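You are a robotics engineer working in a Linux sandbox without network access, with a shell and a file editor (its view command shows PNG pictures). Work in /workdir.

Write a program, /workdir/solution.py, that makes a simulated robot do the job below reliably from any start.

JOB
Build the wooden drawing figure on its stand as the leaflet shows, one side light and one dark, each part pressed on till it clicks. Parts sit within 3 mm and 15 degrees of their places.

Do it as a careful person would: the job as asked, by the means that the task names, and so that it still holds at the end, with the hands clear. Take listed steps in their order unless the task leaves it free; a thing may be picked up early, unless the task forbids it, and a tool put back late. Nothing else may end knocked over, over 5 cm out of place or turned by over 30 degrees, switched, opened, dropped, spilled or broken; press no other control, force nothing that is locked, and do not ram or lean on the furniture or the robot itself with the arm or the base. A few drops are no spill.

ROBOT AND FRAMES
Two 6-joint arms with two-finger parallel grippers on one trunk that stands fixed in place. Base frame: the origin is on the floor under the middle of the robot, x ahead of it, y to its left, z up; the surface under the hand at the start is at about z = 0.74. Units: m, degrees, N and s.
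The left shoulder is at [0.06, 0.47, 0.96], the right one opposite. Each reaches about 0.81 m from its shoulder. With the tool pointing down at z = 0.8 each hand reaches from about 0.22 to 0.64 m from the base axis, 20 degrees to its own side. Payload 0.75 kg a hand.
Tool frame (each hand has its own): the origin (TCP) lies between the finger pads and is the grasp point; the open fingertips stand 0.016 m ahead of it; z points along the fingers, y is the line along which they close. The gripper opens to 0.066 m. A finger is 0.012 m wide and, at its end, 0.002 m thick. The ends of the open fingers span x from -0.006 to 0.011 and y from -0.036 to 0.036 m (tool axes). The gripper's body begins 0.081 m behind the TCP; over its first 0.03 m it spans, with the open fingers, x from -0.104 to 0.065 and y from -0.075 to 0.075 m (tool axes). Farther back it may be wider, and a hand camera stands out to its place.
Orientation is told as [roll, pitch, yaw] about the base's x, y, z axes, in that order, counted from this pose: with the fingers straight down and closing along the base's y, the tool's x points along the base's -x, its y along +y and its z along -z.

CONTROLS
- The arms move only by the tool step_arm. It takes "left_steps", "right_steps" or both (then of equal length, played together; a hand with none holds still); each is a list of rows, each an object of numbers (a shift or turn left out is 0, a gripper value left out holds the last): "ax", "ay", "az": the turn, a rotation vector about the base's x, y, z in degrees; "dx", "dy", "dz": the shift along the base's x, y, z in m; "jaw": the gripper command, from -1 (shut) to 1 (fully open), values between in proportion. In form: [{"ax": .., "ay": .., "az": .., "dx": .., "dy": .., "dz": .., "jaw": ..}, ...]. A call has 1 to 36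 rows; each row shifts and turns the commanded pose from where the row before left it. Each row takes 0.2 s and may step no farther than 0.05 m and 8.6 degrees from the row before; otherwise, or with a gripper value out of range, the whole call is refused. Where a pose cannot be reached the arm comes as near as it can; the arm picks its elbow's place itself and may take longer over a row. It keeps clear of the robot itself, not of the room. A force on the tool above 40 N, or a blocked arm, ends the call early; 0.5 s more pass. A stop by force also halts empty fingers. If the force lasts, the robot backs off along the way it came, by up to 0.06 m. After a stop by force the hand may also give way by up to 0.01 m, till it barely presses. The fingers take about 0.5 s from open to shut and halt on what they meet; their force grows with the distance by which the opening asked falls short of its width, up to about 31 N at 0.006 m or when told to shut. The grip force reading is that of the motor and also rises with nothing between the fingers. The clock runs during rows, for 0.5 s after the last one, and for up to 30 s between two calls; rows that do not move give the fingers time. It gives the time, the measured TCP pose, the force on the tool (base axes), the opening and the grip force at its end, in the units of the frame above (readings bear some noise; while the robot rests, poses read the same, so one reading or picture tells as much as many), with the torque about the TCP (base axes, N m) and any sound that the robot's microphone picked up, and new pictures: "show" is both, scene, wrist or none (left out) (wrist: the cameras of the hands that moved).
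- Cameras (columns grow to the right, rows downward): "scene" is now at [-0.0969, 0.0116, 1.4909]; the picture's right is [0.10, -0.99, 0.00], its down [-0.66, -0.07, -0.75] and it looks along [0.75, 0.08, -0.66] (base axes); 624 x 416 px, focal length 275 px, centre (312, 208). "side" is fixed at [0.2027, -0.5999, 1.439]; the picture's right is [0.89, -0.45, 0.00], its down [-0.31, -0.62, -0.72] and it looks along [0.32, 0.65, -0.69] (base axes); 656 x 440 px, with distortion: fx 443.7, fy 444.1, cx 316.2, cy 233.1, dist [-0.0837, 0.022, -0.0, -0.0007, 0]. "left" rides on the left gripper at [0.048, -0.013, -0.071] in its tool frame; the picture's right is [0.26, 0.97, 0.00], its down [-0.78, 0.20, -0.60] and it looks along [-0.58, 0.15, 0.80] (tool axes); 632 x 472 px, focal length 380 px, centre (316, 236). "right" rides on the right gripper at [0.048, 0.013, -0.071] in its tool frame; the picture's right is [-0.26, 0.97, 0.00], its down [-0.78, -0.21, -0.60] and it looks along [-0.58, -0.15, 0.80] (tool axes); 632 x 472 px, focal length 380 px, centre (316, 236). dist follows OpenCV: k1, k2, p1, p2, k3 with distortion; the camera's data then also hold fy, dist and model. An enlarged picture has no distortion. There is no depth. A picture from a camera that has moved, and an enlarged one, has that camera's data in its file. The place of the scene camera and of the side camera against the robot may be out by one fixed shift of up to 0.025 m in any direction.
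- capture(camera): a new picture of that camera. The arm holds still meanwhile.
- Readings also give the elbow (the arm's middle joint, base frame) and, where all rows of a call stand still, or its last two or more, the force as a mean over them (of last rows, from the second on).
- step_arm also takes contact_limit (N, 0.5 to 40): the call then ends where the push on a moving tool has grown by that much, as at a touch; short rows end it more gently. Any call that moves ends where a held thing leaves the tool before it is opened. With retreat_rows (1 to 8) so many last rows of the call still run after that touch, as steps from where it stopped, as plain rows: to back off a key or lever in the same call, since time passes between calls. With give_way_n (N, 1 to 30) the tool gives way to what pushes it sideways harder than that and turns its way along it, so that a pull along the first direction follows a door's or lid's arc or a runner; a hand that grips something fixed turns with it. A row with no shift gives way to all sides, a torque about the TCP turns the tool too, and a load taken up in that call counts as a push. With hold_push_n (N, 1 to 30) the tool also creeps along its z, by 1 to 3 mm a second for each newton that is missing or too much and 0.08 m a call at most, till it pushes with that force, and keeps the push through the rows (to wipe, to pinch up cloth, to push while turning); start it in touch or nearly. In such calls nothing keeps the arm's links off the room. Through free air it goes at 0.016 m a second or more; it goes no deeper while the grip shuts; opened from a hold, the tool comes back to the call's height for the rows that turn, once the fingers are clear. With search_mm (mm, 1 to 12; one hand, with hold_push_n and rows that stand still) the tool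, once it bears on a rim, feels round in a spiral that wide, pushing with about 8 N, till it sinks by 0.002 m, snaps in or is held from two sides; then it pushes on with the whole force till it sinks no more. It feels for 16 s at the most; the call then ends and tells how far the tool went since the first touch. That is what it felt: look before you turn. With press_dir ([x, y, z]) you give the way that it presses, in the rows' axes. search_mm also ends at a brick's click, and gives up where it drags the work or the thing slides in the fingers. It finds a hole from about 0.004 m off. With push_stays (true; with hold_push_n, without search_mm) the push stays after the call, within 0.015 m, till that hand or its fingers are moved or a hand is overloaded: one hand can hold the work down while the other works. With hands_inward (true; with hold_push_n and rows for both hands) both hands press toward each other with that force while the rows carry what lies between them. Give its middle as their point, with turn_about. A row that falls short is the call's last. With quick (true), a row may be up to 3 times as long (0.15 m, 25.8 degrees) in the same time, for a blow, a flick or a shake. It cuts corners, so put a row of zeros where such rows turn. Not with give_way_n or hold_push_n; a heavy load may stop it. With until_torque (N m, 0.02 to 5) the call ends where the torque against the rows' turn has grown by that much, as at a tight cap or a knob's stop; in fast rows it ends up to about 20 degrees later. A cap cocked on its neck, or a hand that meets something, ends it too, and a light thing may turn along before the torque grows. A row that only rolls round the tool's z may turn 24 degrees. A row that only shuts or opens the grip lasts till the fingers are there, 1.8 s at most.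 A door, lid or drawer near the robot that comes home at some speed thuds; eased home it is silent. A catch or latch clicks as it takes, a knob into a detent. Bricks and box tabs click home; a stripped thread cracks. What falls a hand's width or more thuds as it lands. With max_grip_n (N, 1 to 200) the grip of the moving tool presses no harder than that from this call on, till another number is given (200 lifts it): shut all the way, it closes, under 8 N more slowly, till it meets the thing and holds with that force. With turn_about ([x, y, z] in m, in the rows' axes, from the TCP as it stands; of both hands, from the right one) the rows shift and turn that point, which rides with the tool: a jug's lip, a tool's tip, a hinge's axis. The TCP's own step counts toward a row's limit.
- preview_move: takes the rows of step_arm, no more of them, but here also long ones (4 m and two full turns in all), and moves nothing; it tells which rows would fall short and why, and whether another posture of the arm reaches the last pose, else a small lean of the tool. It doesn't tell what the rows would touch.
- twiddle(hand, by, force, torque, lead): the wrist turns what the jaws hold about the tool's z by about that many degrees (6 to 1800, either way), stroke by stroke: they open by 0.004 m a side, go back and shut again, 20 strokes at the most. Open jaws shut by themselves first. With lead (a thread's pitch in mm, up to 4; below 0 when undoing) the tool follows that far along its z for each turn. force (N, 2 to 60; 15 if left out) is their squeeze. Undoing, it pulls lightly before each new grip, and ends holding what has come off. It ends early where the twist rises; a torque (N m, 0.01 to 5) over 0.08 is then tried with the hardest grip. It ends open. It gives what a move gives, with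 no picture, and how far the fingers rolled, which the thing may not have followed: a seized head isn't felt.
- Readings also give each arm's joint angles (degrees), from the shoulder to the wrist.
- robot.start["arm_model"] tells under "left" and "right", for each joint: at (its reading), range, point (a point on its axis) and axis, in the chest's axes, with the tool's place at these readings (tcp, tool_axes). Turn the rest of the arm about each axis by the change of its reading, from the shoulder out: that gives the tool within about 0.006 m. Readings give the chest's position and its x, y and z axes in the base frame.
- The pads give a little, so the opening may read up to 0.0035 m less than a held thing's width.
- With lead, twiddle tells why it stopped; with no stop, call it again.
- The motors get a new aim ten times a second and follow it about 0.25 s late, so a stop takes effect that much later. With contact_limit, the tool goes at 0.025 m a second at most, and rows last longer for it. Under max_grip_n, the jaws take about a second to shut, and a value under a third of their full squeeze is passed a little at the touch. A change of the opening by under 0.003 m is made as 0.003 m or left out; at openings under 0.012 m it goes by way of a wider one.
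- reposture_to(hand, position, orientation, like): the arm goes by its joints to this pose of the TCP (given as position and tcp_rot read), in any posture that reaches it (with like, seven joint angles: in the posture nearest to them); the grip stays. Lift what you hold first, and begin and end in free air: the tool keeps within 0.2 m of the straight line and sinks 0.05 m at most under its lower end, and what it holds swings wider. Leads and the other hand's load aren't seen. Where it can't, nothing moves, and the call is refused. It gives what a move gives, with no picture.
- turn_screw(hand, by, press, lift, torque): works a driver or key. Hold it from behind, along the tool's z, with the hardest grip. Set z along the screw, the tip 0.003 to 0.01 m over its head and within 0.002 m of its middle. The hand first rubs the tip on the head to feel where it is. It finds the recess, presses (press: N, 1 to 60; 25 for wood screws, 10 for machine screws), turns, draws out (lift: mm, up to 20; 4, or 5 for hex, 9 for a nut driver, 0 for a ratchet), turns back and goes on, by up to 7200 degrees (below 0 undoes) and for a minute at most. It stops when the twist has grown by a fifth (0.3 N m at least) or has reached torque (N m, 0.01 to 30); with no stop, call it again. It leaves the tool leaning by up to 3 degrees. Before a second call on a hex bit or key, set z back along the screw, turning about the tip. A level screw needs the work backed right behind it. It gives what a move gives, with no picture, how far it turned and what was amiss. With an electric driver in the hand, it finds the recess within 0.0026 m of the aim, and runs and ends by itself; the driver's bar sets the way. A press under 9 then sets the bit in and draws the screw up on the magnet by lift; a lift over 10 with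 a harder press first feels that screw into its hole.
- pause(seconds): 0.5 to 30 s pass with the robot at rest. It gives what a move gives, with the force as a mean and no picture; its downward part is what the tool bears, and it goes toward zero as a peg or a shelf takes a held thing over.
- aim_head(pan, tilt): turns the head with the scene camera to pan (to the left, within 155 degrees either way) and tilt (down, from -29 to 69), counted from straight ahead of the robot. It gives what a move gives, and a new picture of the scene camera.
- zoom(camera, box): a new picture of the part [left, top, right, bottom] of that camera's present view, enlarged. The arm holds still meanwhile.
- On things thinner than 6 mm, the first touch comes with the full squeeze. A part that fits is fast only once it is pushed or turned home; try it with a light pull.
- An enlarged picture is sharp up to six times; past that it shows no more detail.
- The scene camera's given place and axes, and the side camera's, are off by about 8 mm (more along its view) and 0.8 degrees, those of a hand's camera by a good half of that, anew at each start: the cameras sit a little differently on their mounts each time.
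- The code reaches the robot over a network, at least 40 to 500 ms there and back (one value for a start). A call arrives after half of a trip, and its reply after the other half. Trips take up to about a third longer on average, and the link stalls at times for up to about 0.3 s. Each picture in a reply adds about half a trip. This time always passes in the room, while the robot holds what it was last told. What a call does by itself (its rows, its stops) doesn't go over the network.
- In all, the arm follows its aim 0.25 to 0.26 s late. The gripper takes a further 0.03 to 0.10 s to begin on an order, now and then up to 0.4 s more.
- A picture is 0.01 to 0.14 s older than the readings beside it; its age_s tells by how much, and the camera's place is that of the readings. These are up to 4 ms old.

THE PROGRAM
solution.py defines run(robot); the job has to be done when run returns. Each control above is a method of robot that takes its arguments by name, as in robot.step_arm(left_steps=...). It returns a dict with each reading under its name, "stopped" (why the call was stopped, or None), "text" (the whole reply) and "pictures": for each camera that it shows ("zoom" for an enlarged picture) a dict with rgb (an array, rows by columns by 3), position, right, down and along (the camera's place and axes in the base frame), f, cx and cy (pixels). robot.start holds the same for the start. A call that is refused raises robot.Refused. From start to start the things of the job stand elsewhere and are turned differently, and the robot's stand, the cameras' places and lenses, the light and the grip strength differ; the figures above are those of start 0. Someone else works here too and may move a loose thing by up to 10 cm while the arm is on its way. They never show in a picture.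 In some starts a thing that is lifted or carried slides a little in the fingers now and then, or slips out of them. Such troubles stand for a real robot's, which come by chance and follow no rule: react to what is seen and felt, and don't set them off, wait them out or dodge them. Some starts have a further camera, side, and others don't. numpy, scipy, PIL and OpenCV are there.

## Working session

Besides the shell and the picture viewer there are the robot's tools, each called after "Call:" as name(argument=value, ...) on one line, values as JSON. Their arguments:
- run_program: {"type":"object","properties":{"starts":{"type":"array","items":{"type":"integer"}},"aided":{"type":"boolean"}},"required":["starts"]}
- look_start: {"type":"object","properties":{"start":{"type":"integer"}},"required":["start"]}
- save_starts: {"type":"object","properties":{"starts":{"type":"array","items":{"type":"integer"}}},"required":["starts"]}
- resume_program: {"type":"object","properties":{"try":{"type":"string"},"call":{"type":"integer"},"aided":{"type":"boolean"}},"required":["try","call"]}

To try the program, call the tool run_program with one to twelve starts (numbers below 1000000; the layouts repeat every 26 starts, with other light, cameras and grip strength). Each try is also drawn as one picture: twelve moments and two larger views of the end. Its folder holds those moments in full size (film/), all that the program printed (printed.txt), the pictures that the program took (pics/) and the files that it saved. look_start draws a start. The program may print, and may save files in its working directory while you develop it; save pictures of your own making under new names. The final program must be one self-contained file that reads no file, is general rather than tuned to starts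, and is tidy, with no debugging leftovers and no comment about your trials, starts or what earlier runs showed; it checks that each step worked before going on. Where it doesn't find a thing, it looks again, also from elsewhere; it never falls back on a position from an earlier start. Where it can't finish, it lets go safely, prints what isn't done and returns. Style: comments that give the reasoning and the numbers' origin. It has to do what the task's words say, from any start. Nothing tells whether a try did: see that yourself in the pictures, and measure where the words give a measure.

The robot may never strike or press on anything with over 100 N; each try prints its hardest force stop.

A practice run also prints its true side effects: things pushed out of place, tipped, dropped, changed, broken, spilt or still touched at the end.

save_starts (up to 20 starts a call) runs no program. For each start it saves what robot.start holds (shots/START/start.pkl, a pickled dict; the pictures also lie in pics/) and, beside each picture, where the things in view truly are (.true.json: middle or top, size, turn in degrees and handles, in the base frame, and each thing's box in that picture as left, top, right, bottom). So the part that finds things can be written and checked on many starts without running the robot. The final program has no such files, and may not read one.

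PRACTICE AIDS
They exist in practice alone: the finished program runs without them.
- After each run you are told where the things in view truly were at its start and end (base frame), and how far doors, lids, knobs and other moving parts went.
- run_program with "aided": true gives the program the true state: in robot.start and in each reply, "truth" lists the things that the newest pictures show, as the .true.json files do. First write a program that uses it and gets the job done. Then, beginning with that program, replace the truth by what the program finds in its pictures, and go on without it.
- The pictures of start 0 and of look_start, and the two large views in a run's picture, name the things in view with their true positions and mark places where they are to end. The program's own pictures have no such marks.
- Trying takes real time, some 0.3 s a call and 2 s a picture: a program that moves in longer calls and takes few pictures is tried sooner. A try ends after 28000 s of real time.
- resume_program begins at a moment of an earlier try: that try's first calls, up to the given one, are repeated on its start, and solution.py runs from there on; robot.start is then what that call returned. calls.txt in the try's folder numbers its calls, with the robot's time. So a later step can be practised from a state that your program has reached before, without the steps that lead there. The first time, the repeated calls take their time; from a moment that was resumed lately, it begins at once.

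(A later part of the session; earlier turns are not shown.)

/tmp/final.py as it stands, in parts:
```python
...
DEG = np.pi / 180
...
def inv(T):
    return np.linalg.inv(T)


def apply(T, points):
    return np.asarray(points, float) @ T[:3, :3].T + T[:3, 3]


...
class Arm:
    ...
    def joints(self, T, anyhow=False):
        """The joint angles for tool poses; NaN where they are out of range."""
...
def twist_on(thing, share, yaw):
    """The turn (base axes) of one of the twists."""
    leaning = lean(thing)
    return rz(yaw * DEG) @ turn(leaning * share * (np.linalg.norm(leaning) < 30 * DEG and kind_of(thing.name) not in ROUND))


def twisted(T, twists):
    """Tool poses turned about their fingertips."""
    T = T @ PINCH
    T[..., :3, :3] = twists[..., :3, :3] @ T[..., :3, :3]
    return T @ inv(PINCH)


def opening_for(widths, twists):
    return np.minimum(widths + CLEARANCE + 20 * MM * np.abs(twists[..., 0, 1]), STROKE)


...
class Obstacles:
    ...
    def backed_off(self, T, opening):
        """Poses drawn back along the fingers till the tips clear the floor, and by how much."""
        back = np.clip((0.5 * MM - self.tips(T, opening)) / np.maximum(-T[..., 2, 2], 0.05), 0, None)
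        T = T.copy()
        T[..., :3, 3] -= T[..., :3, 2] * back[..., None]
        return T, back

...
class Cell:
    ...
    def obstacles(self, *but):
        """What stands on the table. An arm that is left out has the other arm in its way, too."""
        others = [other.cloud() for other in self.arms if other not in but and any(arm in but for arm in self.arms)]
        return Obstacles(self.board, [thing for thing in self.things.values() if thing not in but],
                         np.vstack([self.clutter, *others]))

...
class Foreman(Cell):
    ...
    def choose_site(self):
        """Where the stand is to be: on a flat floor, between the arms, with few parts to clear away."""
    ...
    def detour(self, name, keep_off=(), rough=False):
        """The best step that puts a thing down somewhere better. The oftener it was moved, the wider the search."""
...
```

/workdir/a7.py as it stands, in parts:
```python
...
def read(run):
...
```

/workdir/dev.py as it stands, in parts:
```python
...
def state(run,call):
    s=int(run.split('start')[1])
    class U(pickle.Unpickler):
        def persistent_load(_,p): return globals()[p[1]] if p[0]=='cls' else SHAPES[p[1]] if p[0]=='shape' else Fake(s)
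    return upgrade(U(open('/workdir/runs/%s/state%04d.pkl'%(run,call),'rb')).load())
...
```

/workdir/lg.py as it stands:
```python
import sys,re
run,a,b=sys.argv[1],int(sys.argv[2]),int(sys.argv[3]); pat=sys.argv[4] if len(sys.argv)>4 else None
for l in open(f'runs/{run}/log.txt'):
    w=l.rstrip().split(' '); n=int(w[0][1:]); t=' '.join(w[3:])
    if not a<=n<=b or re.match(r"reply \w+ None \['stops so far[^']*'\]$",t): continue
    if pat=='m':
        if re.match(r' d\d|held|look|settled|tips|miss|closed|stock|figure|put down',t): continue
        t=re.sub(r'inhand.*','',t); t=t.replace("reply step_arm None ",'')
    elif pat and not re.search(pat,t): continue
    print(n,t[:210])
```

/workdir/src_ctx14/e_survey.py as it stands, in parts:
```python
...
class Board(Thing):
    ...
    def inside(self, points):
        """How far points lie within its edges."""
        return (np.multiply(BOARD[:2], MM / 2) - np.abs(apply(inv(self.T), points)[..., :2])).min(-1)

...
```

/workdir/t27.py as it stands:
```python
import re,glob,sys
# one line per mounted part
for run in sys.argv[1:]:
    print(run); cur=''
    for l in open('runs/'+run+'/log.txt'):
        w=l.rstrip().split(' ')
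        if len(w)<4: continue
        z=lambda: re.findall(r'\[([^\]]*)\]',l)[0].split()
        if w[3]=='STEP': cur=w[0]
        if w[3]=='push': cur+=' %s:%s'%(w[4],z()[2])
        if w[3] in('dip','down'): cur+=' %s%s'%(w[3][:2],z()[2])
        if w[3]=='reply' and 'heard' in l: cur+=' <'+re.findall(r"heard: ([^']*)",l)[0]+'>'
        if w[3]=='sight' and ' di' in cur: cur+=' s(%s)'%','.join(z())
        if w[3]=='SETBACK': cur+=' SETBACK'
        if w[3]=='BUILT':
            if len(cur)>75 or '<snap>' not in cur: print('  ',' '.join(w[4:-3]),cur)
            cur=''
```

View /workdir/v/a.png

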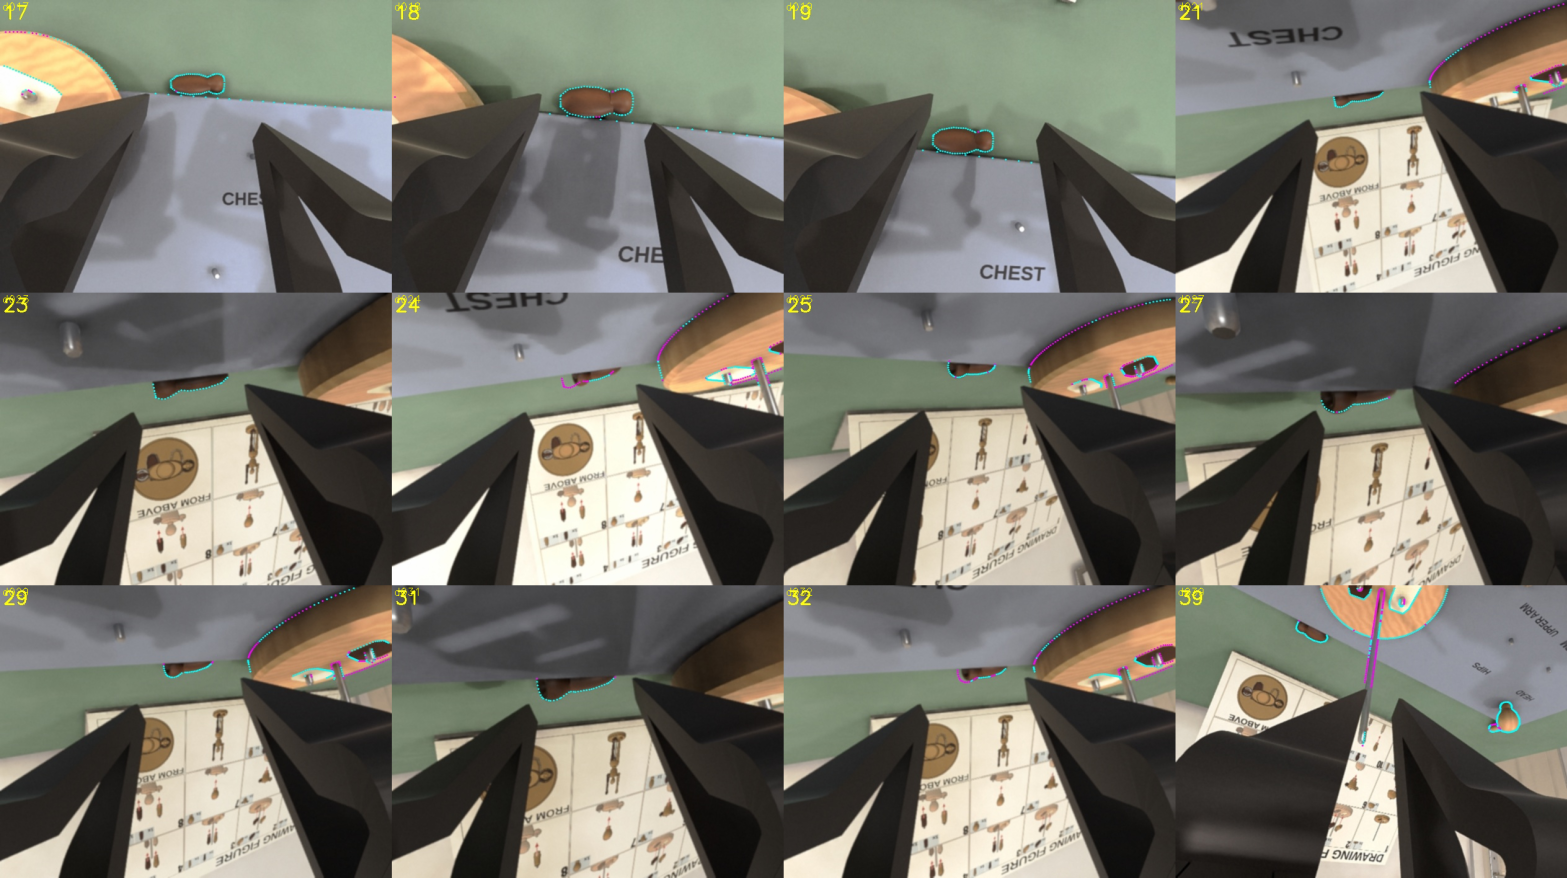

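```bash
cd /workdir && python3 lg.py 040_start15 0 2000 'STEP dark hand|SETBACK|STEP stand' | cut -c1-170; python3 lg.py 040_start15 0 200 'STEP|miss|closed|put down' | cut -c1-150; grep -h "STEP" runs/04*/log.txt | awk '{for(i=5;i<9;i++) if($i ~ /^[0-9.]+$/){ if($i>30) print; break}}' | wc -l;  grep "STEP" runs/0[34]*/log.txt | awk '{for(i=5;i<9;i++) if($i ~ /^[0-9.]+$/){ if($i>30) print $1,$5,$6,$7,$8,$9,$10,$11; break}}'
```

```text
32 STEP dark hand left 50.87 False True [0.0 0.0] False [6.0 2.2 -7.7] [7.2 2.6 6.4]
45 STEP dark hand left 61.28 False True [0.0 0.0] False [4.1 4.9 -7.7] [4.9 5.9 6.4]
68 STEP stand left 6.67 True False [0.0 0.0] True [2.2 1.3 -9.7] [-8.4 -4.8 -2.6]
358 SETBACK the dark foot doesn't find its pin
1057 STEP dark hand left 12.18 True False [0.0 0.0] True [9.6 -2.1 -1.8] [-1.8 0.3 -9.8]
9 STEP dark foot right 21.70 False False [0.0 0.0] True [-1.3 2.2 -9.7] [4.8 -8.4 -2.6]
19 miss [1.5 1.9 1.8] [-0.2 -0.7 0.1] tips 2.21 lean [-11.8 1.4 0.0]
20 closed 5 43.70 42.79
21 closed 200 43.10 42.79
28 put down 1 [-0.8 -1.8 2.9] [-8.9 -7.1 12.7]
32 STEP dark hand left 50.87 False True [0.0 0.0] False [6.0 2.2 -7.7] [7.2 2.6 6.4]
43 miss [4.2 -4.5 19.8] [-0.8 1.3 -1.1] tips 21.05 lean [-2.2 -35.7 0.0]
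45 STEP dark hand left 61.28 False True [0.0 0.0] False [4.1 4.9 -7.7] [4.9 5.9 6.4]
55 miss [1.2 -1.7 6.1] [-0.2 0.4 -0.2] tips 6.82 lean [-2.6 -35.0 0.0]
56 closed 5 15.80 35.23
57 closed 8 15.80 35.23
64 put down 1 [-0.5 1.9 -1.5] [-5.8 4.0 5.2]
68 STEP stand left 6.67 True False [0.0 0.0] True [2.2 1.3 -9.7] [-8.4 -4.8 -2.6]
78 miss [1.1 -0.3 -0.2] [-0.2 -0.1 -0.3] tips 91.70 lean [0.0 -0.0 0.0]
79 closed 5 5.00 4.48
80 closed 200 4.70 4.48
88 put down 1 [1.4 -0.6 4.6] [-10.5 12.9 -3.5]
100 STEP light foot left 18.42 False False [0.0 0.0] True [-0.0 0.0 -10.0] [-5.0 8.7 0.0]
110 miss [0.5 0.3 1.8] [-0.1 -0.0 0.0] tips 2.24 lean [0.0 -0.0 0.0]
111 closed 5 14.60 14.30
112 closed 200 13.60 14.30
119 put down 1 [-1.9 1.6 -1.6] [-8.9 7.0 5.1]
123 STEP light foot left 11.22 False False [0.0 0.0] True [3.5 -6.0 -7.2] [3.6 -6.2 6.9]
133 miss [1.2 -0.4 2.2] [0.2 -0.4 -0.3] tips 2.54 lean [0.0 -0.0 0.0]
134 closed 5 43.10 43.41
135 closed 200 42.50 43.41
142 put down 1 [-1.8 1.0 -1.3] [-6.0 1.5 4.2]
146 STEP light foot left 7.35 True False [0.0 0.0] True [7.7 0.1 -6.4] [-6.4 -0.1 -7.7]
155 miss [0.9 -1.6 0.8] [-0.2 -0.3 -0.1] tips 2.22 lean [-0.0 -0.0 0.0]
156 closed 5 17.00 17.44
157 closed 200 16.40 17.44
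15
runs/031_start16/log.txt:c14 light foot left 52.63 False True [6.4
runs/032_start37/log.txt:c54 chest right 33.39 False False [0.2 -11.5
runs/034_start37/log.txt:c131 light foot left 67.31 False True [0.0
runs/034_start37/log.txt:c141 light foot left 71.40 False True [0.0
runs/034_start37/log.txt:c151 light foot left 75.04 False True [0.0
runs/034_start37/log.txt:c161 light foot left 79.38 False True [0.0
runs/036_start37/log.txt:c74 light foot left 58.62 False True [0.0
runs/037_start17/log.txt:c129 chest right 30.08 False True [0.0 0.0]
runs/037_start37/log.txt:c9 chest right 31.60 False True [0.0 0.0]
runs/037_start37/log.txt:c78 light foot left 56.26 False True [0.0
runs/039_start10/log.txt:c859 light hand left 61.09 False True [0.0
runs/039_start10/log.txt:c872 light hand left 60.96 False True [0.0
runs/039_start10/log.txt:c885 light hand left 60.22 False True [0.0
runs/040_start11/log.txt:c10 chest right 33.54 False True [0.0 0.0]
runs/040_start11/log.txt:c84 light foot left 53.75 False True [0.0
runs/040_start15/log.txt:c32 dark hand left 50.87 False True [0.0
runs/040_start15/log.txt:c45 dark hand left 61.28 False True [0.0
runs/042_start56/log.txt:c80 dark hand left 40.43 False True [0.0
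runs/042_start56/log.txt:c126 dark hand left 64.83 False True [0.0
runs/042_start56/log.txt:c130 dark hand left 43.75 False True [0.0
runs/045_start68/log.txt:c55 light foot left 37.27 False True [0.0
runs/046_start88/log.txt:c820 light hand left 60.50 False True [0.0
runs/046_start89/log.txt:c10 chest right 31.98 False True [0.0 0.0]
runs/046_start89/log.txt:c88 light foot left 51.15 False True [0.0
runs/046_start93/log.txt:c55 dark hand left 52.56 False True [0.0
runs/046_start93/log.txt:c68 dark hand right 52.78 False True [0.0
runs/046_start93/log.txt:c89 dark hand right 63.20 False True [0.0
runs/046_start93/log.txt:c109 dark hand right 57.42 False True [0.0
```

```bash
cd /workdir && python3 lg.py 046_start93 570 910 | grep -v -E 'hypotheses|^[0-9]+  d[0-9]|shoulders' | cut -c1-175
```

```text
572 BUILT hips 0 [-0.0 0.0 0.6]
572 STEP chest right 19.79 False False [0.0 0.0] False [7.2 -4.1 -5.6] [-4.8 2.8 -8.3]
576 look right d224 ch:0.89 bo:0.87 [2.5 -4.3 -2.5] [1.1 -0.6 -0.4]
578 look right d225 ch:0.88 bo:0.60 [2.3 -4.5 -1.8] [1.1 -0.7 -0.4]
580 look right d226 ch:0.88 bo:0.73 [2.2 -4.2 -2.0] [1.0 -1.0 -0.8]
581 miss [1.5 -1.2 0.2] [0.3 -0.3 0.2] tips 0.86 lean [-5.8 -5.7 0.0]
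582 closed 5 44.50 46.94
583 closed 12 44.20 46.94
585 held d227 ch:0.89 [-1.6 -0.4 -1.8] [1.2 1.8 0.7] 44.20 1
587 look right d228 bo:0.73 [-8.7 1.9 -0.8] [-1.1 0.3 -1.0]
589 look right d229 bo:0.73 [-8.7 1.9 -0.8] [-1.1 0.3 -1.0]
590 put down 0.70 [-0.5 -1.4 -2.9] [-5.5 -6.3 6.7]
594 look right d230 ch:0.73 [-9.9 3.0 -2.4] [-1.3 0.3 -0.8]
594 STEP chest right 14.82 True False [0.0 0.0] False [8.0 2.0 -5.6] [-5.4 -1.4 -8.3]
598 look right d231 dafa:0.23 ch:0.76 bo:0.16 [-4.4 -7.2 -7.1] [1.4 -1.0 0.1]
600 look right d232 ch:0.70 bo:0.17 [-4.1 -7.6 -5.4] [1.0 -1.0 0.3]
602 look right d233 ch:0.74 bo:0.33 [-3.5 -8.0 -5.5] [0.9 -0.8 0.2]
604 miss [0.5 -0.8 0.2] [0.1 0.3 -0.2] tips 12.44 lean [0.0 0.0 -0.0]
605 closed 5 45.00 46.94
606 closed 16 44.70 46.94
608 held d234 ch:0.74 [0.2 0.3 -0.5] [0.4 4.3 0.3] 44.70 1
609 figure d235 st:0.73 lifo:0.38 dafo:0.44 lish:0.39 dash:0.75 lith:0.76 dath:0.81 hi:0.77 None 0.67 [483.2 68.7 751.3] [0.0 -0.2 -76.0]
611 look right d236 bo:0.33 [-3.1 2.2 -0.8] [-1.5 -0.6 -1.7]
613 look left d237 dafa:0.80 st:0.83 lifo:0.47 dafo:0.58 lish:0.70 dash:0.84 lith:0.90 dath:0.92 hi:0.67 [3.3 -3.8 0.3] [0.2 -0.1 -2.0]
614 held d238 ch:0.85 [0.0 -0.1 -0.1] [-0.1 0.5 0.1] 44.70 1
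616 sight [0.1 -38.3 50.2] [0.9 -0.7 -0.2] off [-4.0 2.4 0.6] [-0.7 -2.4 -1.8] site [483.1 68.9 751.4] [-0.0 -0.2 -76.2]
626 held d242 ch:0.87 [-0.0 -0.0 -0.0] [-0.0 0.0 -0.0] 44.70 1
628 sight [-0.3 -0.6 11.6] [-0.7 0.0 0.1] off [-4.1 3.2 1.3] [-0.7 -2.0 -1.2] site [483.6 68.6 751.3] [-0.0 -0.2 -76.5]
636 settled False False 0.59
637 held d246 ch:0.86 [-0.0 0.0 -0.0] [0.0 -0.0 0.1] 44.70 1
639 sight [-0.1 -0.0 7.7] [-0.3 -0.3 0.1] off [-3.7 3.3 1.0] [-0.7 -1.5 -1.1] site [483.8 68.8 751.3] [-0.0 -0.2 -76.5]
647 settled False False 1.14
648 held d250 ch:0.86 [-0.0 0.0 -0.1] [0.1 -0.1 0.2] 44.70 1
650 sight [-1.4 1.1 7.8] [0.3 -0.3 0.2] off [-3.6 3.5 1.0] [-0.7 -1.7 -1.1] site [484.1 68.8 751.3] [-0.0 -0.2 -76.6]
658 settled False False 3.37
659 held d254 ch:0.86 [0.0 -0.0 -0.3] [0.1 1.3 0.0] 44.70 1
661 sight [1.0 -1.4 7.6] [-1.3 -0.8 0.1] off [-3.4 3.7 1.0] [-0.6 -1.8 -1.2] site [484.2 68.8 751.2] [-0.0 -0.2 -76.6]
669 settled False False 1.28
670 held d258 ch:0.83 [0.0 0.0 -0.1] [0.1 0.3 0.1] 44.70 1
672 sight [0.7 0.2 10.8] [-0.9 -0.6 -0.1] off [-3.3 3.6 0.9] [-0.3 -1.9 -1.2] site [484.4 68.8 751.2] [-0.1 -0.2 -76.8]
673 dip [0.5 -0.6 6.4] [0.4 0.7 2.8]
674 down [-0.2 -0.6 2.2] [-9.2 -18.5 1.2]
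675 held d262 ch:0.85 [-0.1 0.1 -0.2] [-0.1 -0.1 0.4] 44.50 1
677 sight [-0.0 0.1 2.0] [-1.0 -0.7 0.0] off [-3.0 3.3 0.8] [-0.5 -1.8 -1.2] site [484.6 68.9 751.1] [-0.1 -0.2 -76.6]
679 push 3 [0.2 -0.1 1.4] [1.9 2.8 7.9] 44.20
680 push 6 [-0.1 -1.1 -12.1] [2.7 6.8 8.3] 37.70
681 eased [-0.2 -1.2 -12.2] [6.0 11.1 4.9]
682 held d266 ch:0.22 [-11.1 -0.1 -2.6] [2.0 -13.5 -1.6] 37.70 10
685 held d270 ch:0.22 [-10.4 0.2 -2.8] [-3.8 -13.2 -3.1] 37.70 10
690 SETBACK the chest and its seat don't show where they should
695 look right d274  [-2.9 -7.1 -4.9] [0.8 -0.7 0.1]
697 look right d275  [-2.9 -7.1 -4.9] [0.8 -0.7 0.1]
698 put down 1 [-3.1 -1.3 -3.0] [-9.7 -1.9 4.0]
702 look right d276 ch:0.09 bo:0.64 [-2.9 -7.1 -4.9] [0.8 -0.7 0.1]
702 stock doubtful [] MISSING []
703 reply step_arm None ['heard: thud']
711 figure d277 st:0.73 lifo:0.42 dafo:0.43 lish:0.40 dash:0.75 lith:0.77 dath:0.80 hi:0.76 None 0.67 [483.3 68.7 751.1] [-0.1 -0.2 -76.5]
711 check d278 st:0.73 lifo:0.43 dafo:0.43 lish:0.40 dash:0.75 lith:0.77 dath:0.80 hi:0.76
711 stock doubtful ['dark hand'] chest:1.68 dark hand:1.52 MISSING []
714 look right d279 dafa:0.92 ch:0.87 bo:0.91 [-0.1 -6.1 0.6] [1.5 -1.5 -0.2]
714 stock doubtful [] MISSING []
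714 STEP chest right 22.01 False True [0.0 0.0] False [3.3 -4.8 -8.2] [3.5 -7.4 5.7]
717 look right d280 ch:0.84 [0.9 -6.3 -2.3] [1.7 -0.7 -0.4]
719 look right d281 ch:0.85 [0.6 -6.5 -2.1] [1.7 -0.7 -0.4]
721 look right d282 ch:0.85 [0.4 -6.6 -1.8] [1.8 -0.8 -0.4]
722 miss [0.4 0.7 -0.6] [-0.2 0.1 0.4] tips 5.20 lean [-4.3 7.0 0.0]
723 closed 5 57.20 58.11
724 closed 14 56.90 58.11
726 held d283 ch:0.85 [1.7 -1.1 1.0] [-1.8 0.8 3.4] 56.90 1
728 look right d284 bo:0.69 [-2.0 1.3 0.9] [0.1 0.0 -1.2]
730 look right d285  [-2.0 1.3 0.9] [0.1 0.0 -1.2]
731 put down 1 [-2.2 -2.6 0.7] [-8.6 -6.6 9.0]
735 look right d286 ch:0.79 bo:0.90 [0.5 1.4 -0.8] [1.1 -0.6 -1.3]
735 STEP chest right 15.62 True False [0.0 0.0] False [9.1 2.2 -3.4] [-3.3 -0.8 -9.4]
738 look right d287 dafa:0.72 ch:0.82 bo:0.82 [0.6 -2.3 0.0] [1.6 -1.2 -0.4]
740 look right d288 ch:0.85 bo:0.41 [0.7 -1.6 -0.2] [1.1 -1.7 -0.2]
742 look right d289 ch:0.84 bo:0.48 [0.7 -1.1 -0.4] [0.8 -1.8 0.0]
743 miss [1.4 0.0 0.7] [0.3 -0.2 -0.2] tips 1.09 lean [4.2 7.0 -0.0]
744 closed 5 47.80 48.94
745 closed 16 47.60 48.94
747 held d290 ch:0.81 [-1.2 0.6 -0.7] [-1.5 1.0 0.6] 47.60 1
748 figure d291 st:0.73 lifo:0.37 dafo:0.45 lish:0.43 dash:0.75 lith:0.79 dath:0.80 hi:0.76 None 0.67 [483.3 68.7 751.1] [-0.0 -0.2 -75.9]
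750 look right d292 bo:0.48 [-3.6 2.7 0.1] [-1.0 -1.4 -1.5]
752 look left d293 dafa:0.79 st:0.78 lifo:0.52 dafo:0.61 lish:0.71 dash:0.88 lith:0.89 dath:0.91 hi:0.72 [7.0 -2.0 -0.5] [0.4 0.8 -1.9]
753 held d294 ch:0.83 [-0.2 -0.1 0.3] [0.4 -0.0 0.1] 47.60 1
755 sight [-4.5 -37.1 37.6] [0.0 -0.2 -0.9] off [-3.9 3.1 -0.3] [-1.4 -1.3 -1.3] site [484.3 69.2 751.1] [-0.1 -0.2 -76.1]
763 held d298 ch:0.83 [-0.0 0.0 -0.0] [-0.0 0.1 -0.0] 47.60 1
765 sight [-1.3 1.9 11.3] [0.1 -0.7 -0.3] off [-3.5 4.1 -0.5] [-1.3 -1.6 -1.4] site [484.5 69.1 751.1] [-0.1 -0.2 -76.1]
770 settled True False 2.73
771 held d302 ch:0.83 [0.0 0.0 -0.0] [0.0 0.0 0.1] 47.60 1
773 sight [0.2 0.2 10.6] [-0.1 -0.7 -0.4] off [-3.6 4.3 -0.3] [-1.3 -1.4 -1.4] site [484.7 69.1 751.0] [-0.1 -0.2 -76.2]
774 dip [-0.2 -0.6 3.7] [-1.7 -1.8 2.0]
775 down [0.6 -0.8 1.9] [3.1 5.5 4.7]
776 held d306 ch:0.80 [-0.2 0.1 -0.1] [-0.2 0.2 0.4] 47.60 1
778 sight [0.5 -0.2 1.9] [-0.9 -1.0 -0.1] off [-3.4 4.2 -0.6] [-1.3 -1.4 -1.5] site [484.8 69.2 751.0] [-0.1 -0.2 -76.2]
780 push 3 [1.1 -1.1 1.2] [2.2 4.4 6.4] 47.30
781 push 6 [1.6 -3.0 -12.9] [0.4 -2.1 5.7] 40.60
782 eased [0.7 -5.6 -16.4] [4.7 10.6 2.1]
783 held d310 ch:0.27 [-10.6 1.6 -4.9] [1.3 3.8 -4.3] 24.40 10
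786 held d314 ch:0.24 [-9.9 0.9 -5.2] [2.0 5.9 -4.7] 24.40 10
791 SETBACK the chest and its seat don't show where they should
796 look right d318  [0.7 -1.9 0.1] [1.2 -1.1 -0.4]
798 look right d319  [0.7 -1.9 0.1] [1.2 -1.1 -0.4]
799 put down 1 [-0.9 1.2 6.5] [-14.9 -7.6 20.9]
803 look right d320 ch:0.81 [-8.1 -2.7 0.2] [-0.8 2.7 -1.4]
812 figure d321 st:0.73 lifo:0.41 dafo:0.45 lish:0.42 dash:0.74 lith:0.78 dath:0.79 hi:0.77 None 0.68 [483.4 68.8 750.9] [-0.1 -0.2 -76.3]
812 check d322 st:0.73 lifo:0.42 dafo:0.45 lish:0.42 dash:0.74 lith:0.77 dath:0.80 hi:0.76
812 stock doubtful ['dark hand', 'chest'] chest:1.73 dark hand:1.52 MISSING []
812 STEP chest right 19.61 True False [0.0 0.0] False [9.1 2.2 -3.4] [-3.3 -0.8 -9.4]
815 look right d323 ch:0.82 [2.8 -3.1 -0.8] [-0.1 -0.9 -0.7]
817 look right d324 ch:0.85 [2.5 -3.0 -1.0] [0.0 -1.1 -0.6]
819 look right d325 ch:0.82 [2.3 -3.0 -1.4] [0.2 -1.4 -0.5]
820 miss [-2.0 -1.0 -0.1] [0.1 0.3 -0.2] tips 0.34 lean [8.1 -0.8 0.0]
821 closed 5 46.50 48.94
822 closed 16 46.30 48.94
824 held d326 ch:0.88 [-0.4 0.1 -0.3] [-0.5 1.7 -0.5] 46.30 1
825 figure d327 st:0.72 lifo:0.36 dafo:0.46 lish:0.42 dash:0.74 lith:0.81 dath:0.79 hi:0.78 None 0.67 [483.3 68.9 750.9] [-0.1 -0.2 -76.0]
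827 look right d328  [-3.7 3.3 -0.3] [-1.3 -1.3 -1.4]
829 look left d329 dafa:0.79 st:0.82 lifo:0.56 dafo:0.62 lish:0.69 dash:0.89 lith:0.91 dath:0.92 hi:0.74 [6.3 -2.0 -0.4] [0.5 0.4 -1.9]
830 held d330 ch:0.84 [-0.3 -0.0 0.1] [0.2 -0.0 -0.0] 46.30 1
832 sight [-3.4 -40.0 34.3] [-0.2 -0.7 0.0] off [-3.8 3.8 -0.6] [-1.1 -1.0 -1.6] site [484.6 69.2 750.9] [-0.1 -0.2 -76.4]
836 held d334 ch:0.84 [0.0 0.0 -0.1] [0.0 0.1 0.0] 46.30 1
838 sight [-1.8 1.2 13.2] [0.2 -0.1 -0.1] off [-3.8 4.3 -0.7] [-1.2 -1.5 -1.7] site [484.6 68.9 750.9] [-0.1 -0.2 -76.3]
846 settled False False 1.90
847 held d338 ch:0.84 [-0.0 0.0 -0.0] [-0.0 -0.1 0.1] 46.30 1
849 sight [-0.2 1.2 11.7] [0.1 -0.2 -0.3] off [-4.0 4.2 -0.6] [-1.1 -1.1 -1.4] site [484.7 69.0 750.9] [-0.1 -0.2 -76.3]
857 settled False False 1.09
858 held d342 ch:0.85 [0.0 0.0 -0.1] [0.0 0.1 0.1] 46.30 1
860 sight [0.2 1.4 11.0] [-0.2 -0.3 -0.4] off [-3.6 4.3 -0.6] [-1.0 -1.1 -1.4] site [484.8 69.0 750.8] [-0.1 -0.2 -76.4]
861 settled True False 1.45
862 dip [0.7 -1.8 1.9] [-6.7 -13.4 1.3]
863 down [0.8 -1.1 1.5] [-7.4 -12.7 1.9]
864 held d346 ch:0.79 [-0.3 0.1 -0.1] [-0.3 -0.3 0.5] 46.30 1
866 sight [0.2 -0.0 1.6] [-0.3 -0.6 -0.2] off [-3.4 4.7 -0.8] [-0.6 -0.7 -1.5] site [485.1 68.9 750.8] [-0.1 -0.2 -76.7]
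868 push 3 [0.1 -0.4 1.2] [-1.1 -0.6 7.9] 46.00
869 push 6 [0.4 -1.8 -11.6] [-1.8 -6.2 5.6] 40.00
870 eased [0.3 -1.2 -12.3] [6.5 13.3 3.1]
871 held d350 ch:0.86 [-13.3 -0.2 -4.6] [-1.0 -0.5 0.7] 39.80 4
873 sight [-0.1 -0.3 1.4] [0.1 -0.6 -0.0] off [-3.2 4.4 -1.1] [-0.1 -1.0 -1.6] site [485.5 68.7 750.7] [-0.1 -0.2 -76.4]
881 held d354 ch:0.83 [-0.8 0.2 -0.4] [1.1 0.8 0.1] 45.50 1
883 sight [0.0 0.1 1.9] [-0.9 -0.1 -1.6] off [-3.5 4.1 -1.2] [-0.8 -0.7 -1.4] site [485.5 68.7 750.7] [-0.1 -0.2 -76.2]
884 push 3 [-0.2 -1.3 -3.3] [-5.6 -8.7 5.1] 43.90
885 eased [0.1 -1.6 -4.1] [0.0 -0.7 3.7]
886 held d358 ch:0.83 [-5.4 0.0 -2.0] [-0.2 -0.4 0.2] 42.90 2
888 sight [0.1 0.1 1.3] [0.1 -0.4 -2.1] off [-3.3 4.3 -1.5] [-0.5 -0.8 -1.4] site [485.6 68.8 750.6] [-0.2 -0.2 -76.2]
896 held d362 ch:0.84 [-0.7 -0.0 -0.7] [0.4 1.7 -0.3] 46.50 1
898 sight [0.7 -0.0 2.4] [-1.8 -0.4 -2.1] off [-2.8 4.1 -1.2] [-1.1 -1.2 -1.5] site [485.4 68.9 750.6] [-0.2 -0.2 -76.3]
899 push 3 [0.7 -1.5 0.3] [-0.3 -2.1 5.9] 46.30
900 push 6 [1.1 -3.0 -13.5] [-0.1 -1.0 5.4] 39.50
901 eased [1.2 -2.6 -13.6] [6.8 15.0 3.0]
902 held d366 ch:0.85 [-14.7 -0.1 -4.7] [-1.2 -2.9 1.0] 39.50 10
904 sight [0.1 -0.0 1.4] [0.3 -0.4 -1.9] off [-2.6 4.7 -1.3] [-0.4 -1.1 -1.5] site [485.8 68.7 750.5] [-0.2 -0.2 -76.1]
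908 BUILT chest 1 [0.0 0.0 -1.9]
908 STEP head left 0.40 True False [0.0 0.0] True [0.6 -8.8 -4.7] [-0.3 4.7 -8.8]
```

```bash
cd /workdir && export OMP_NUM_THREADS=1 && grep -n "class Board" -A62 src/e_survey.py && cat > t47.py <<'EOF'
exec(open('dev.py').read())
log=lambda *a:None
for call in (55,68,89,109,121,153,1217):
    c=state('046_start93',call); t=c.things['dark hand']
    if c.chosen_site is None: c.chosen_site=c.choose_site()
    print(call,'centre',t.centre*1e3,'axis',t.T[:3,2],'inside',c.board.inside(t.centre)*1e3, c.board.inside(apply(t.T,t.points)).max()*1e3)
    s=c.detour('dark hand')
    if s:
        T=twisted(s.start@s.grip,twist_on(t,*s.twist)); op=opening_for(s.width,twist_on(t,*s.twist)); T,back=c.obstacles(t).backed_off(T,op)
        print('   ',s.arm.name,round(s.cost,1),'z',T[:3,2],'y',T[:3,1],'back',back*1e3,'centre in tool',apply(inv(T),t.centre)*1e3,'q',s.arm.joints(T,True)/DEG)
EOF
python3 t47.py
```

```text
54:class Board(Thing):
55-    """The board that the kit lies on. Its frame is at the middle of its top."""
56-
57-    def __init__(self, T):
58-        across, along, thick = np.divide(BOARD, (2, 2, 1))
59-        super().__init__("board", T, [box((-across, across), (-along, along), (-thick, 0), "board")])
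60-        self.things = {}
61-
62-    def inside(self, points):
63-        """How far points lie within its edges."""
64-        return (np.multiply(BOARD[:2], MM / 2) - np.abs(apply(inv(self.T), points)[..., :2])).min(-1)
65-
66-    def floor(self, points):
67-        """The height of what lies under points. The step is spread over 8 mm, as places are no surer."""
68-        return TABLE + (FLOOR - TABLE) * ramp(self.inside(points), -1 * MM, 7 * MM)
69-
70-    def raised(self, points):
71-        """How much the stand's base adds to the floor under points."""
72-        if "stand" not in self.things:
73-            return 0
74-        height, radius = np.multiply(PROFILES["stand"][-1], MM)
75-        return height * (np.linalg.norm((points - self.things["stand"].T[:3, 3])[..., :2], axis=-1) < radius)
76-
77-    def tipped(self, thing):
78-        """A flat thing's pose; and, if it lies across the edge, the pose that it has when tipped onto the table."""
79-        inside = self.inside(apply(thing.T, thing.points))
80-        if inside.min() > -10 * MM or inside.max() < -4 * MM:
81-            return [thing.T]
82-        inward = unit(self.inside(thing.centre + np.eye(3) * MM) - self.inside(thing.centre))
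83-        slope = np.arcsin(min(BOARD[2] * MM / (-inside.min() - 3 * MM), 0.45))
84-        return [thing.T, turn(np.cross(inward, UP) * slope, thing.centre) @ thing.T]
85-
86-    def bear(self, thing, eye):
87-        """Slides a thing along the line of sight till it rests on table, board or stand.
88-
89-        A picture hardly tells its distance, nor a small part's lean of a few degrees.
90-        """
91-        slight = (2.5 if thing.name == "stand" else 6) * DEG
92-        thing.T = next((T for T in facets(thing) if gap(T, thing.T)[1] < slight), thing.T)
93-        way, base = unit(thing.centre - eye), self.raised(thing.centre) * (thing.name != "stand")
94-        for _ in range(3):
95-            points = apply(thing.T, thing.points)
96-            high = (points[:, 2] - self.floor(points)).min() - base
97-            thing.T = shift(*(way / -way[2] if way[2] < -0.4 else -UP) * high * 0.9) @ thing.T
98-
99-
100-def lying_slack(thing, shifts=4.0, turns=10.0):
101-    """A loose thing may be off in the table's plane; it may also lean on a pin or the board's edge."""
102-    return Slack([thing], shift(*thing.centre), (shifts, shifts, 0.4), (turns / 2, turns / 2, turns))
103-
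104-
105-def tell_facet(view, thing, screens):
106-    """Lays an oval on the facet that fits its outline better. Fitted freely, it tends to stay halfway."""
107-    guesses = [Thing(thing.name, T) for T in facets(thing)]
108-    for guess in guesses:
109-        fit([view], [guess], [Slack([guess], shift(*guess.centre), (2, 2, 1), (0.5, 0.5, 4))], (2, 1.5, 1, 1), screens)
110-    best = max(guesses, key=lambda guess: guess.score + 0.03 * (gap(guess.T, thing.T)[1] < 5 * DEG))
111-    if best.score > thing.score - 0.05:
112-        thing.T, thing.score = best.T, best.score
113-
114-
115-def tell_roll(views, part, screens):
116-    """Finds a flat part's turn about its own axis. Only its width tells that, and a fit follows it by a few degrees only.
55 centre [581.54  13.33 746.78] axis [-0.02  1.   -0.07] inside -6.683465815821188 1.8967961010040724
    left 52.7 z [ 0.63 -0.11 -0.77] y [-0.17 -0.98  0.  ] back 0.0 centre in tool [-0.78 -0.33  9.75] q [  48.09   68.99   41.31  -36.15   42.25 -120.61]
68 centre [583.96  13.36 746.89] axis [-0.08  1.   -0.03] inside -9.624852747647738 -0.9796136924515308
    right 52.8 z [ 0.68  0.25 -0.69] y [-0.34  0.94  0.  ] back 5.67513005350362 centre in tool [ 3.06  0.31 11.82] q [ 48.44  68.63  44.46 -41.23  31.31  57.44]Traceback (most recent call last):
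  File "/workdir/t47.py", line 4, in <module>
    c=state('046_start93',call); t=c.things['dark hand']
  File "<string>", line 30, in state
FileNotFoundError: [Errno 2] No such file or directory: '/workdir/runs/046_start93/state0089.pkl'
```

```bash
cd /workdir && python3 lg.py 046_start89 28 90 | grep -v -E 'hypotheses|shoulders' | cut -c1-170; echo; python3 lg.py 046_start97 5 60 | grep -v -E 'hypotheses|shoulders' | cut -c1-170; echo;  python3 lg.py 046_start97 865 900 | grep -v -E 'hypotheses|shoulders|^[0-9]+  d[0-9]' | cut -c1-170; echo; python3 lg.py 046_start83 215 260 | grep -v -E 'hypotheses|shoulders|^[0-9]+  d[0-9]' | cut -c1-170
```

```text
31 look right d009 dath:0.65 dafa:0.57 ch:0.53 bo:0.65 [-0.8 1.9 -8.1] [-1.9 3.2 2.1]
31 stock doubtful [] MISSING []
31 STEP hips left 15.95 False True [0.0 0.0] False [1.6 4.4 -8.8] [3.0 8.3 4.7]
35 look left d010 he:0.91 hi:0.90 liupar:0.87 lifo:0.90 bo:0.79 [5.8 -4.4 -1.8] [-0.0 -0.7 -1.3]
37 look left d011 hi:0.92 lifo:0.85 bo:0.74 [5.7 -4.4 -2.2] [-0.5 -0.3 -1.1]
39 look left d012 hi:0.89 lifo:0.93 bo:0.66 [6.1 -4.3 -2.3] [-0.8 0.0 -1.3]
40 miss [-0.2 -0.4 -0.2] [-0.1 0.1 -0.4] tips 0.96 lean [-4.4 -21.6 0.0]
41 closed 5 60.90 59.38
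42 closed 14 60.90 59.38
44 held d013 hi:0.88 [3.2 0.6 0.6] [1.2 -2.6 -0.1] 60.90 1
45 reply step_arm stopped in row 28 (left hand): the held thing left the tool; the commanded pose is now the measured one ['stopped in row 28 (left hand): the held thing 
45 SETBACK the left arm was stopped (stopped in row 28 (left hand): the held thing left the tool; the commanded pose is now the measured one)
50 look left d014 lish:0.91 bo:0.64 [2.9 -3.6 -0.9] [-0.8 -0.6 -1.7]
52 look left d015 lish:0.92 [1.9 -3.7 -2.2] [-0.7 -0.6 -1.6]
53 put down 1 [-1.4 -0.2 -1.7] [-9.1 1.8 3.8]
57 look left d016 he:0.94 lish:0.83 lifa:0.67 hi:0.00 [4.3 -4.3 -3.0] [-1.6 -0.9 -1.8]
57 stock doubtful ['hips'] MISSING ['hips']
65 stock doubtful [] hips:1.71 stand:1.63 MISSING []
65 STEP dark foot right 22.36 False False [0.0 0.0] True [-0.9 -1.5 -9.8] [-4.9 -8.5 1.7]
68 look right d017 dafo:0.88 bo:0.67 [1.9 4.8 3.7] [0.6 2.0 -0.1]
70 look right d018 dafo:0.87 [1.3 4.9 4.2] [0.7 2.1 -0.2]
72 look right d019 dafo:0.86 [1.3 4.8 4.3] [0.6 2.5 -0.2]
75 miss [1.4 2.5 2.2] [0.4 0.5 -0.2] tips 2.57 lean [0.0 -0.0 0.0]
76 closed 5 14.60 14.44
77 closed 200 13.90 14.44
79 held d020 dafo:0.82 [-0.5 -0.5 -0.4] [-1.7 -4.9 0.1] 13.90 1
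81 look right d021 daupar:0.86 bo:0.79 [0.4 2.8 6.1] [0.4 0.3 -0.5]
83 look right d022 daupar:0.83 bo:0.77 [-0.7 2.8 5.0] [0.0 0.4 -0.6]
84 put down 1 [-0.7 -0.2 4.7] [-10.1 -10.4 20.8]
88 look right d023 daupar:0.78 dath:0.70 dafa:0.78 ch:0.61 dafo:0.84 bo:0.85 [2.3 2.6 2.9] [1.2 -1.0 -0.3]
88 STEP light foot left 51.15 False True [0.0 0.0] False [1.2 -7.1 -6.9] [-1.2 6.8 -7.2]

9 stock doubtful [] dark thigh:1.78 chest:1.76 dark shin:1.76 stand:1.76 head:1.76 dark upper arm:1.74 light thigh:1.73 dark hand:1.72 light shin:1.71 dark foot:1.70 ligh
9 look left d001 he:0.87 lifa:0.85 bo:0.90 [15.2 -1.3 3.8] [-0.8 0.1 3.2]
9 look right d002 dath:0.94 ch:0.90 dash:0.86 st:0.91 daupar:0.90 daha:0.90 dafo:0.89 lifo:0.91 dafa:0.87 hi:0.67 liupar:0.60 bo:0.95 [14.0 -6.6 2.6] [-1.4 2.6 -0.8]
9 STEP stand left 1.86 True False [0.0 0.0] True [4.8 -1.3 -8.7] [-8.4 2.2 -5.0]
12 look left d003 ch:0.71 dash:0.86 daupar:0.86 daha:0.83 dafo:0.80 liupar:0.90 [2.6 5.3 2.5] [0.6 1.3 3.4]
14 look left d004 ch:0.55 dash:0.85 daupar:0.83 daha:0.84 dafo:0.82 liupar:0.87 [2.8 5.2 1.2] [0.7 1.1 3.4]
16 look left d005 ch:0.53 dash:0.84 daupar:0.86 daha:0.80 dafo:0.78 liupar:0.86 [2.9 5.4 0.5] [0.8 0.8 3.5]
17 miss [0.4 -0.1 -0.8] [0.1 0.0 0.1] tips 90.70 lean [-0.0 0.0 0.0]
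18 closed 5 4.90 4.46
19 closed 200 4.60 4.46
21 held d006 st:0.81 [0.4 0.3 -3.5] [0.7 -0.3 0.4] 4.60 1
22 reply step_arm stopped in row 12 (left hand): the held thing left the tool; the commanded pose is now the measured one ['stopped in row 12 (left hand): the held thing 
22 SETBACK the left arm was stopped (stopped in row 12 (left hand): the held thing left the tool; the commanded pose is now the measured one)
32 stock doubtful [] stand:1.75 MISSING []
32 STEP stand left 1.94 True False [0.0 0.0] True [5.0 -0.0 -8.7] [-8.7 0.0 -5.0]
35 look left d007 ch:0.84 dash:0.84 daupar:0.77 liupar:0.78 [1.5 2.5 2.6] [-0.6 0.9 3.7]
37 look left d008 ch:0.67 dash:0.86 daupar:0.79 liupar:0.82 [1.9 2.5 2.0] [-0.3 1.0 3.6]
39 look left d009 ch:0.88 dash:0.86 daupar:0.86 liupar:0.86 [3.4 2.5 0.4] [0.1 1.1 3.4]
40 miss [-0.8 -0.2 -1.6] [0.0 -0.1 0.1] tips 89.88 lean [-0.0 0.0 0.0]
41 closed 5 4.90 4.28
42 closed 200 4.60 4.28
44 held d010 st:0.73 [0.6 0.3 -3.0] [-0.6 0.3 -1.2] 4.60 1
46 look left d011 liupar:0.86 [5.3 3.9 2.0] [-0.6 -0.2 4.0]
48 look left d012 liupar:0.86 [5.5 4.0 1.6] [-0.5 -0.1 4.0]
49 put down 1 [0.5 -1.1 5.6] [-5.4 7.3 -3.6]
54 look left d013 he:0.92 liupar:0.53 bo:0.94 [2.8 3.8 3.7] [0.1 -0.9 3.5]

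865 BUILT dark forearm 0 [-0.0 0.0 0.0]
865 STEP light hand left 8.19 True False [0.0 0.0] True [9.4 2.5 2.5] [-2.4 -0.7 9.7]
869 look left d362 liha:0.73 bo:0.92 [3.5 1.3 9.6] [0.1 2.7 3.2]
871 look left d363 liha:0.74 bo:0.76 [2.5 0.4 7.4] [0.4 2.6 3.3]
873 look left d364 liha:0.77 [2.2 0.5 6.3] [0.6 2.8 3.3]
876 miss [1.0 0.6 5.5] [0.0 -0.2 -0.1] tips 6.04 lean [-6.7 4.6 0.0]
877 closed 5 0.00 12.42
880 look left d365 liha:0.09 bo:0.93 [2.2 0.5 6.3] [0.6 2.8 3.3]
880 stock doubtful ['light hand'] light hand:1.63 MISSING []
880 STEP light hand left 5.16 True False [0.0 0.0] True [8.5 -2.3 -4.8] [4.6 -1.2 8.8]
883 look left d366 liha:0.80 [15.4 -3.9 5.4] [-2.9 4.9 6.9]
888 look left d367 liha:0.16 bo:0.02 [15.4 -3.9 5.4] [-2.9 4.9 6.9]
889 reply step_arm None ['left hand out of reach, approached as far as the arm can: row 32 (row 32: joint 6 at its end (1 is at the shoulder); short by 0.001 m and 3.0 de
889 SETBACK the left arm was stopped (out of reach)
900 figure d368 st:0.71 lifo:0.35 dafo:0.44 lish:0.60 dash:0.83 lith:0.83 dath:0.86 hi:0.82 ch:0.80 he:0.71 liupar:0.74 daupar:0.87 lifa:0.75 dafa:0.76 None 0.73 [471.8 3
900 check d369 st:0.72 lifo:0.35 dafo:0.44 lish:0.60 dash:0.83 lith:0.83 dath:0.86 hi:0.82 ch:0.80 he:0.71 liupar:0.74 daupar:0.87 lifa:0.75 dafa:0.76
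900 stock doubtful [] MISSING []
900 STEP light hand left 8.97 True False [0.5 0.0] True [9.3 -2.5 2.5] [2.4 -0.7 -9.7]

215 reply step_arm None ['heard: snap']
218 BUILT light foot 0 [0.0 -0.0 -0.7]
218 STEP dark foot right 9.91 True False [0.0 -4.0] True [6.0 0.2 -8.0] [8.0 0.3 6.0]
222 look right d076 daupar:0.88 hi:0.84 dafo:0.85 [5.3 1.6 2.1] [-0.8 1.8 -2.1]
224 look right d077 daupar:0.85 hi:0.86 dafo:0.78 [5.5 1.2 2.7] [-0.9 2.6 -2.7]
226 look right d078 daupar:0.85 hi:0.87 dafo:0.74 [5.6 1.3 2.3] [-1.3 4.1 -3.0]
229 miss [-0.0 1.6 0.8] [0.3 0.1 -0.1] tips 2.33 lean [-0.0 0.0 0.0]
230 closed 5 17.00 17.44
231 closed 200 16.70 17.44
233 held d079 dafo:0.74 [-0.9 0.1 2.8] [-2.0 -19.6 0.4] 16.70 1
234 figure d080 st:0.82 lifo:0.44 None 0.75 [428.7 -0.0 749.9] [0.1 -0.2 -88.7]
234 SETBACK the dark foot sits too far askew in the fingers
238 look right d081 dath:0.93 hi:0.58 bo:0.87 [4.3 -1.0 4.9] [0.3 1.0 -1.0]
240 look right d082 dath:0.92 [4.7 -1.1 4.8] [0.1 0.8 -1.1]
241 put down 1 [-0.2 -0.6 1.2] [-7.1 -5.6 7.0]
245 look right d083 dash:0.75 daupar:0.69 dath:0.87 hi:0.77 dafo:0.76 bo:0.76 [5.4 -2.1 3.8] [0.8 0.3 -1.5]
254 figure d084 st:0.83 lifo:0.46 None 0.76 [428.7 -0.0 749.9] [0.1 -0.2 -88.7]
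254 check d085 st:0.83 lifo:0.45
254 stock doubtful ['dark foot'] dark foot:1.41 MISSING []
254 STEP dark foot right 11.61 True False [0.0 0.0] True [6.0 0.2 -8.0] [8.0 0.3 6.0]
257 look right d086 dash:0.78 dath:0.88 hi:0.82 dafo:0.82 bo:0.79 [5.9 -1.5 3.0] [-0.1 1.1 -1.3]
259 look right d087 dash:0.70 dath:0.94 hi:0.81 dafo:0.79 [5.9 -1.5 4.7] [-0.3 1.3 -1.6]
```

```bash
cd /workdir && python3 t27.py 046 2>&1 | cut -c1-200 | head -50
```

```text
046
Traceback (most recent call last):
  File "/workdir/t27.py", line 5, in <module>
    for l in open('runs/'+run+'/log.txt'):
             ~~~~^^^^^^^^^^^^^^^^^^^^^^^^
FileNotFoundError: [Errno 2] No such file or directory: 'runs/046/log.txt'
```

```bash
cd /workdir && sed -n 1,116p src/a_geo.py | grep -n -A7 -E "^def (frame|pose|turn|shift|unit|gap|blend|apply)\b" | head -90; python3 t27.py $(cd runs; ls -d 046_*) 2>&1 | cut -c1-200 | head -60
```

```text
37:def unit(v):
38-    v = np.asarray(v, float)
39-    return v / (np.linalg.norm(v, axis=-1, keepdims=True) + 1e-12)
40-
41-
42:def pose(rot=None, at=(0, 0, 0)):
43-    out = np.eye(4)
44-    if rot is not None:
45-        out[:3, :3] = rot
46-    out[:3, 3] = at
47-    return out
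48-
49-
50:def shift(x=0.0, y=0.0, z=0.0):
51-    return pose(None, (x, y, z))
52-
53-
54:def turn(vector, about=(0, 0, 0)):
55-    """The turn by a rotation vector about a point."""
56-    rot = cv2.Rodrigues(np.array(vector, float))[0]
57-    return pose(rot, about - rot @ np.asarray(about, float))
58-
59-
60-def rx(angle):
61-    return turn((angle, 0, 0))
--
80:def apply(T, points):
81-    return np.asarray(points, float) @ T[:3, :3].T + T[:3, 3]
82-
83-
84:def frame(z, x, at=(0, 0, 0)):
85-    """The pose with this z axis whose x axis is nearest to x."""
86-    z = unit(z)
87-    x = unit(np.asarray(x, float) - z * (z @ x))
88-    return pose(np.column_stack([x, np.cross(z, x), z]), at)
89-
90-
91-def swing(a, b):
--
101:def gap(A, B):
102-    """Distance and angle between two poses."""
103-    return np.linalg.norm(A[:3, 3] - B[:3, 3]), np.linalg.norm(rotvec(inv(A) @ B))
104-
105-
106-def alike(A, B, degrees):
107-    """Whether poses A are turned by less than this against B."""
108-    return np.einsum("...ij,ij", A[..., :3, :3], B[:3, :3]) > 1 + 2 * np.cos(degrees * DEG)
--
111:def blend(A, B, share):
112-    """The pose that share of the straight way from A to B."""
113-    rot = turn(rotvec(B @ inv(A)) * share)[:3, :3] @ A[:3, :3]
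114-    return pose(rot, A[:3, 3] + share * (B[:3, 3] - A[:3, 3]))
115-
116-
046_start83
   light foot 0 c154 di4.1 do1.3 s(-1.0,-0.6,1.2) 3:1.1 6:0.3 9:0.2 12:0.2 <snap> 15:0.1 <pop> s(-1.0,-0.4,0.3) <snap>
   dark foot 0 c254 di7.8 do7.7 3:3.2 s(-2.3,2.7,5.4) s(-1.7,0.9,13.8) di5.4 do4.7 3:-1.0 s(1.3,-0.1,1.8) 3:1.1 6:0.9 9:0.8 12:0.7 15:0.7 s(1.1,0.4,1.7) s(1.0,-0.7,-0.2) 3:-1.3 6:-1.3 <snap> 9:-2.3
046_start84
   light hand 0 c856 di5.6 do5.3 3:2.3 s(0.5,0.1,1.4) 3:1.6 6:1.3 <snap> 9:0.4 s(0.2,-0.1,0.3)
046_start86
   light foot 0 c105 di4.8 do1.8 s(0.3,0.1,1.2) 3:0.6 6:0.6 9:0.5 12:0.5 <snap> 15:0.4 <pop> s(-0.1,0.3,0.9) 3:0.7 6:0.7 <snap> 9:-0.1
046_start88
046_start89
046_start90
046_start92
   light foot 0 c103 di4.3 do1.1 s(-0.4,-0.4,1.1) 3:1.1 6:0.1 9:-0.1 12:-0.2 15:-0.3 s(-0.2,-0.4,0.1) <snap>
   light hand 0 c810 di7.1 do7.3 3:7.3 s(2.2,1.4,8.0) s(-1.8,0.2,15.8) di6.4 do3.2 s(-0.0,0.5,3.6) 3:1.3 6:1.1 <snap> 9:0.1 s(-0.1,0.6,0.3)
046_start93
   dark foot 0 c268 di7.9 do7.9 3:7.8 s(-1.3,1.2,7.8) s(-0.8,2.5,12.0) s(-0.0,2.6,11.5) s(-1.1,1.4,13.6) di6.3 do6.4 3:6.4 s(0.3,-0.0,6.2) <snap>
   chest 1 c812 di1.9 do1.5 s(0.2,-0.0,1.6) 3:1.2 6:-11.6 s(-0.1,-0.3,1.4) s(0.0,0.1,1.9) 3:-3.3 s(0.1,0.1,1.3) s(0.7,-0.0,2.4) 3:0.3 6:-13.5 s(0.1,-0.0,1.4)
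   head 0 c908 di4.9 do0.9 s(0.0,-0.3,1.5) 3:0.5 <snap, snap> 6:-1.6
046_start95
046_start97
   light forearm 0 c742 di5.9 do5.0 3:4.7 s(0.1,-0.1,0.1) s(-0.2,-0.1,-2.0) s(-0.0,-0.1,-0.1) 3:-0.4 6:-0.4 9:-0.5 12:-4.9 s(-0.0,0.0,-0.2)
```

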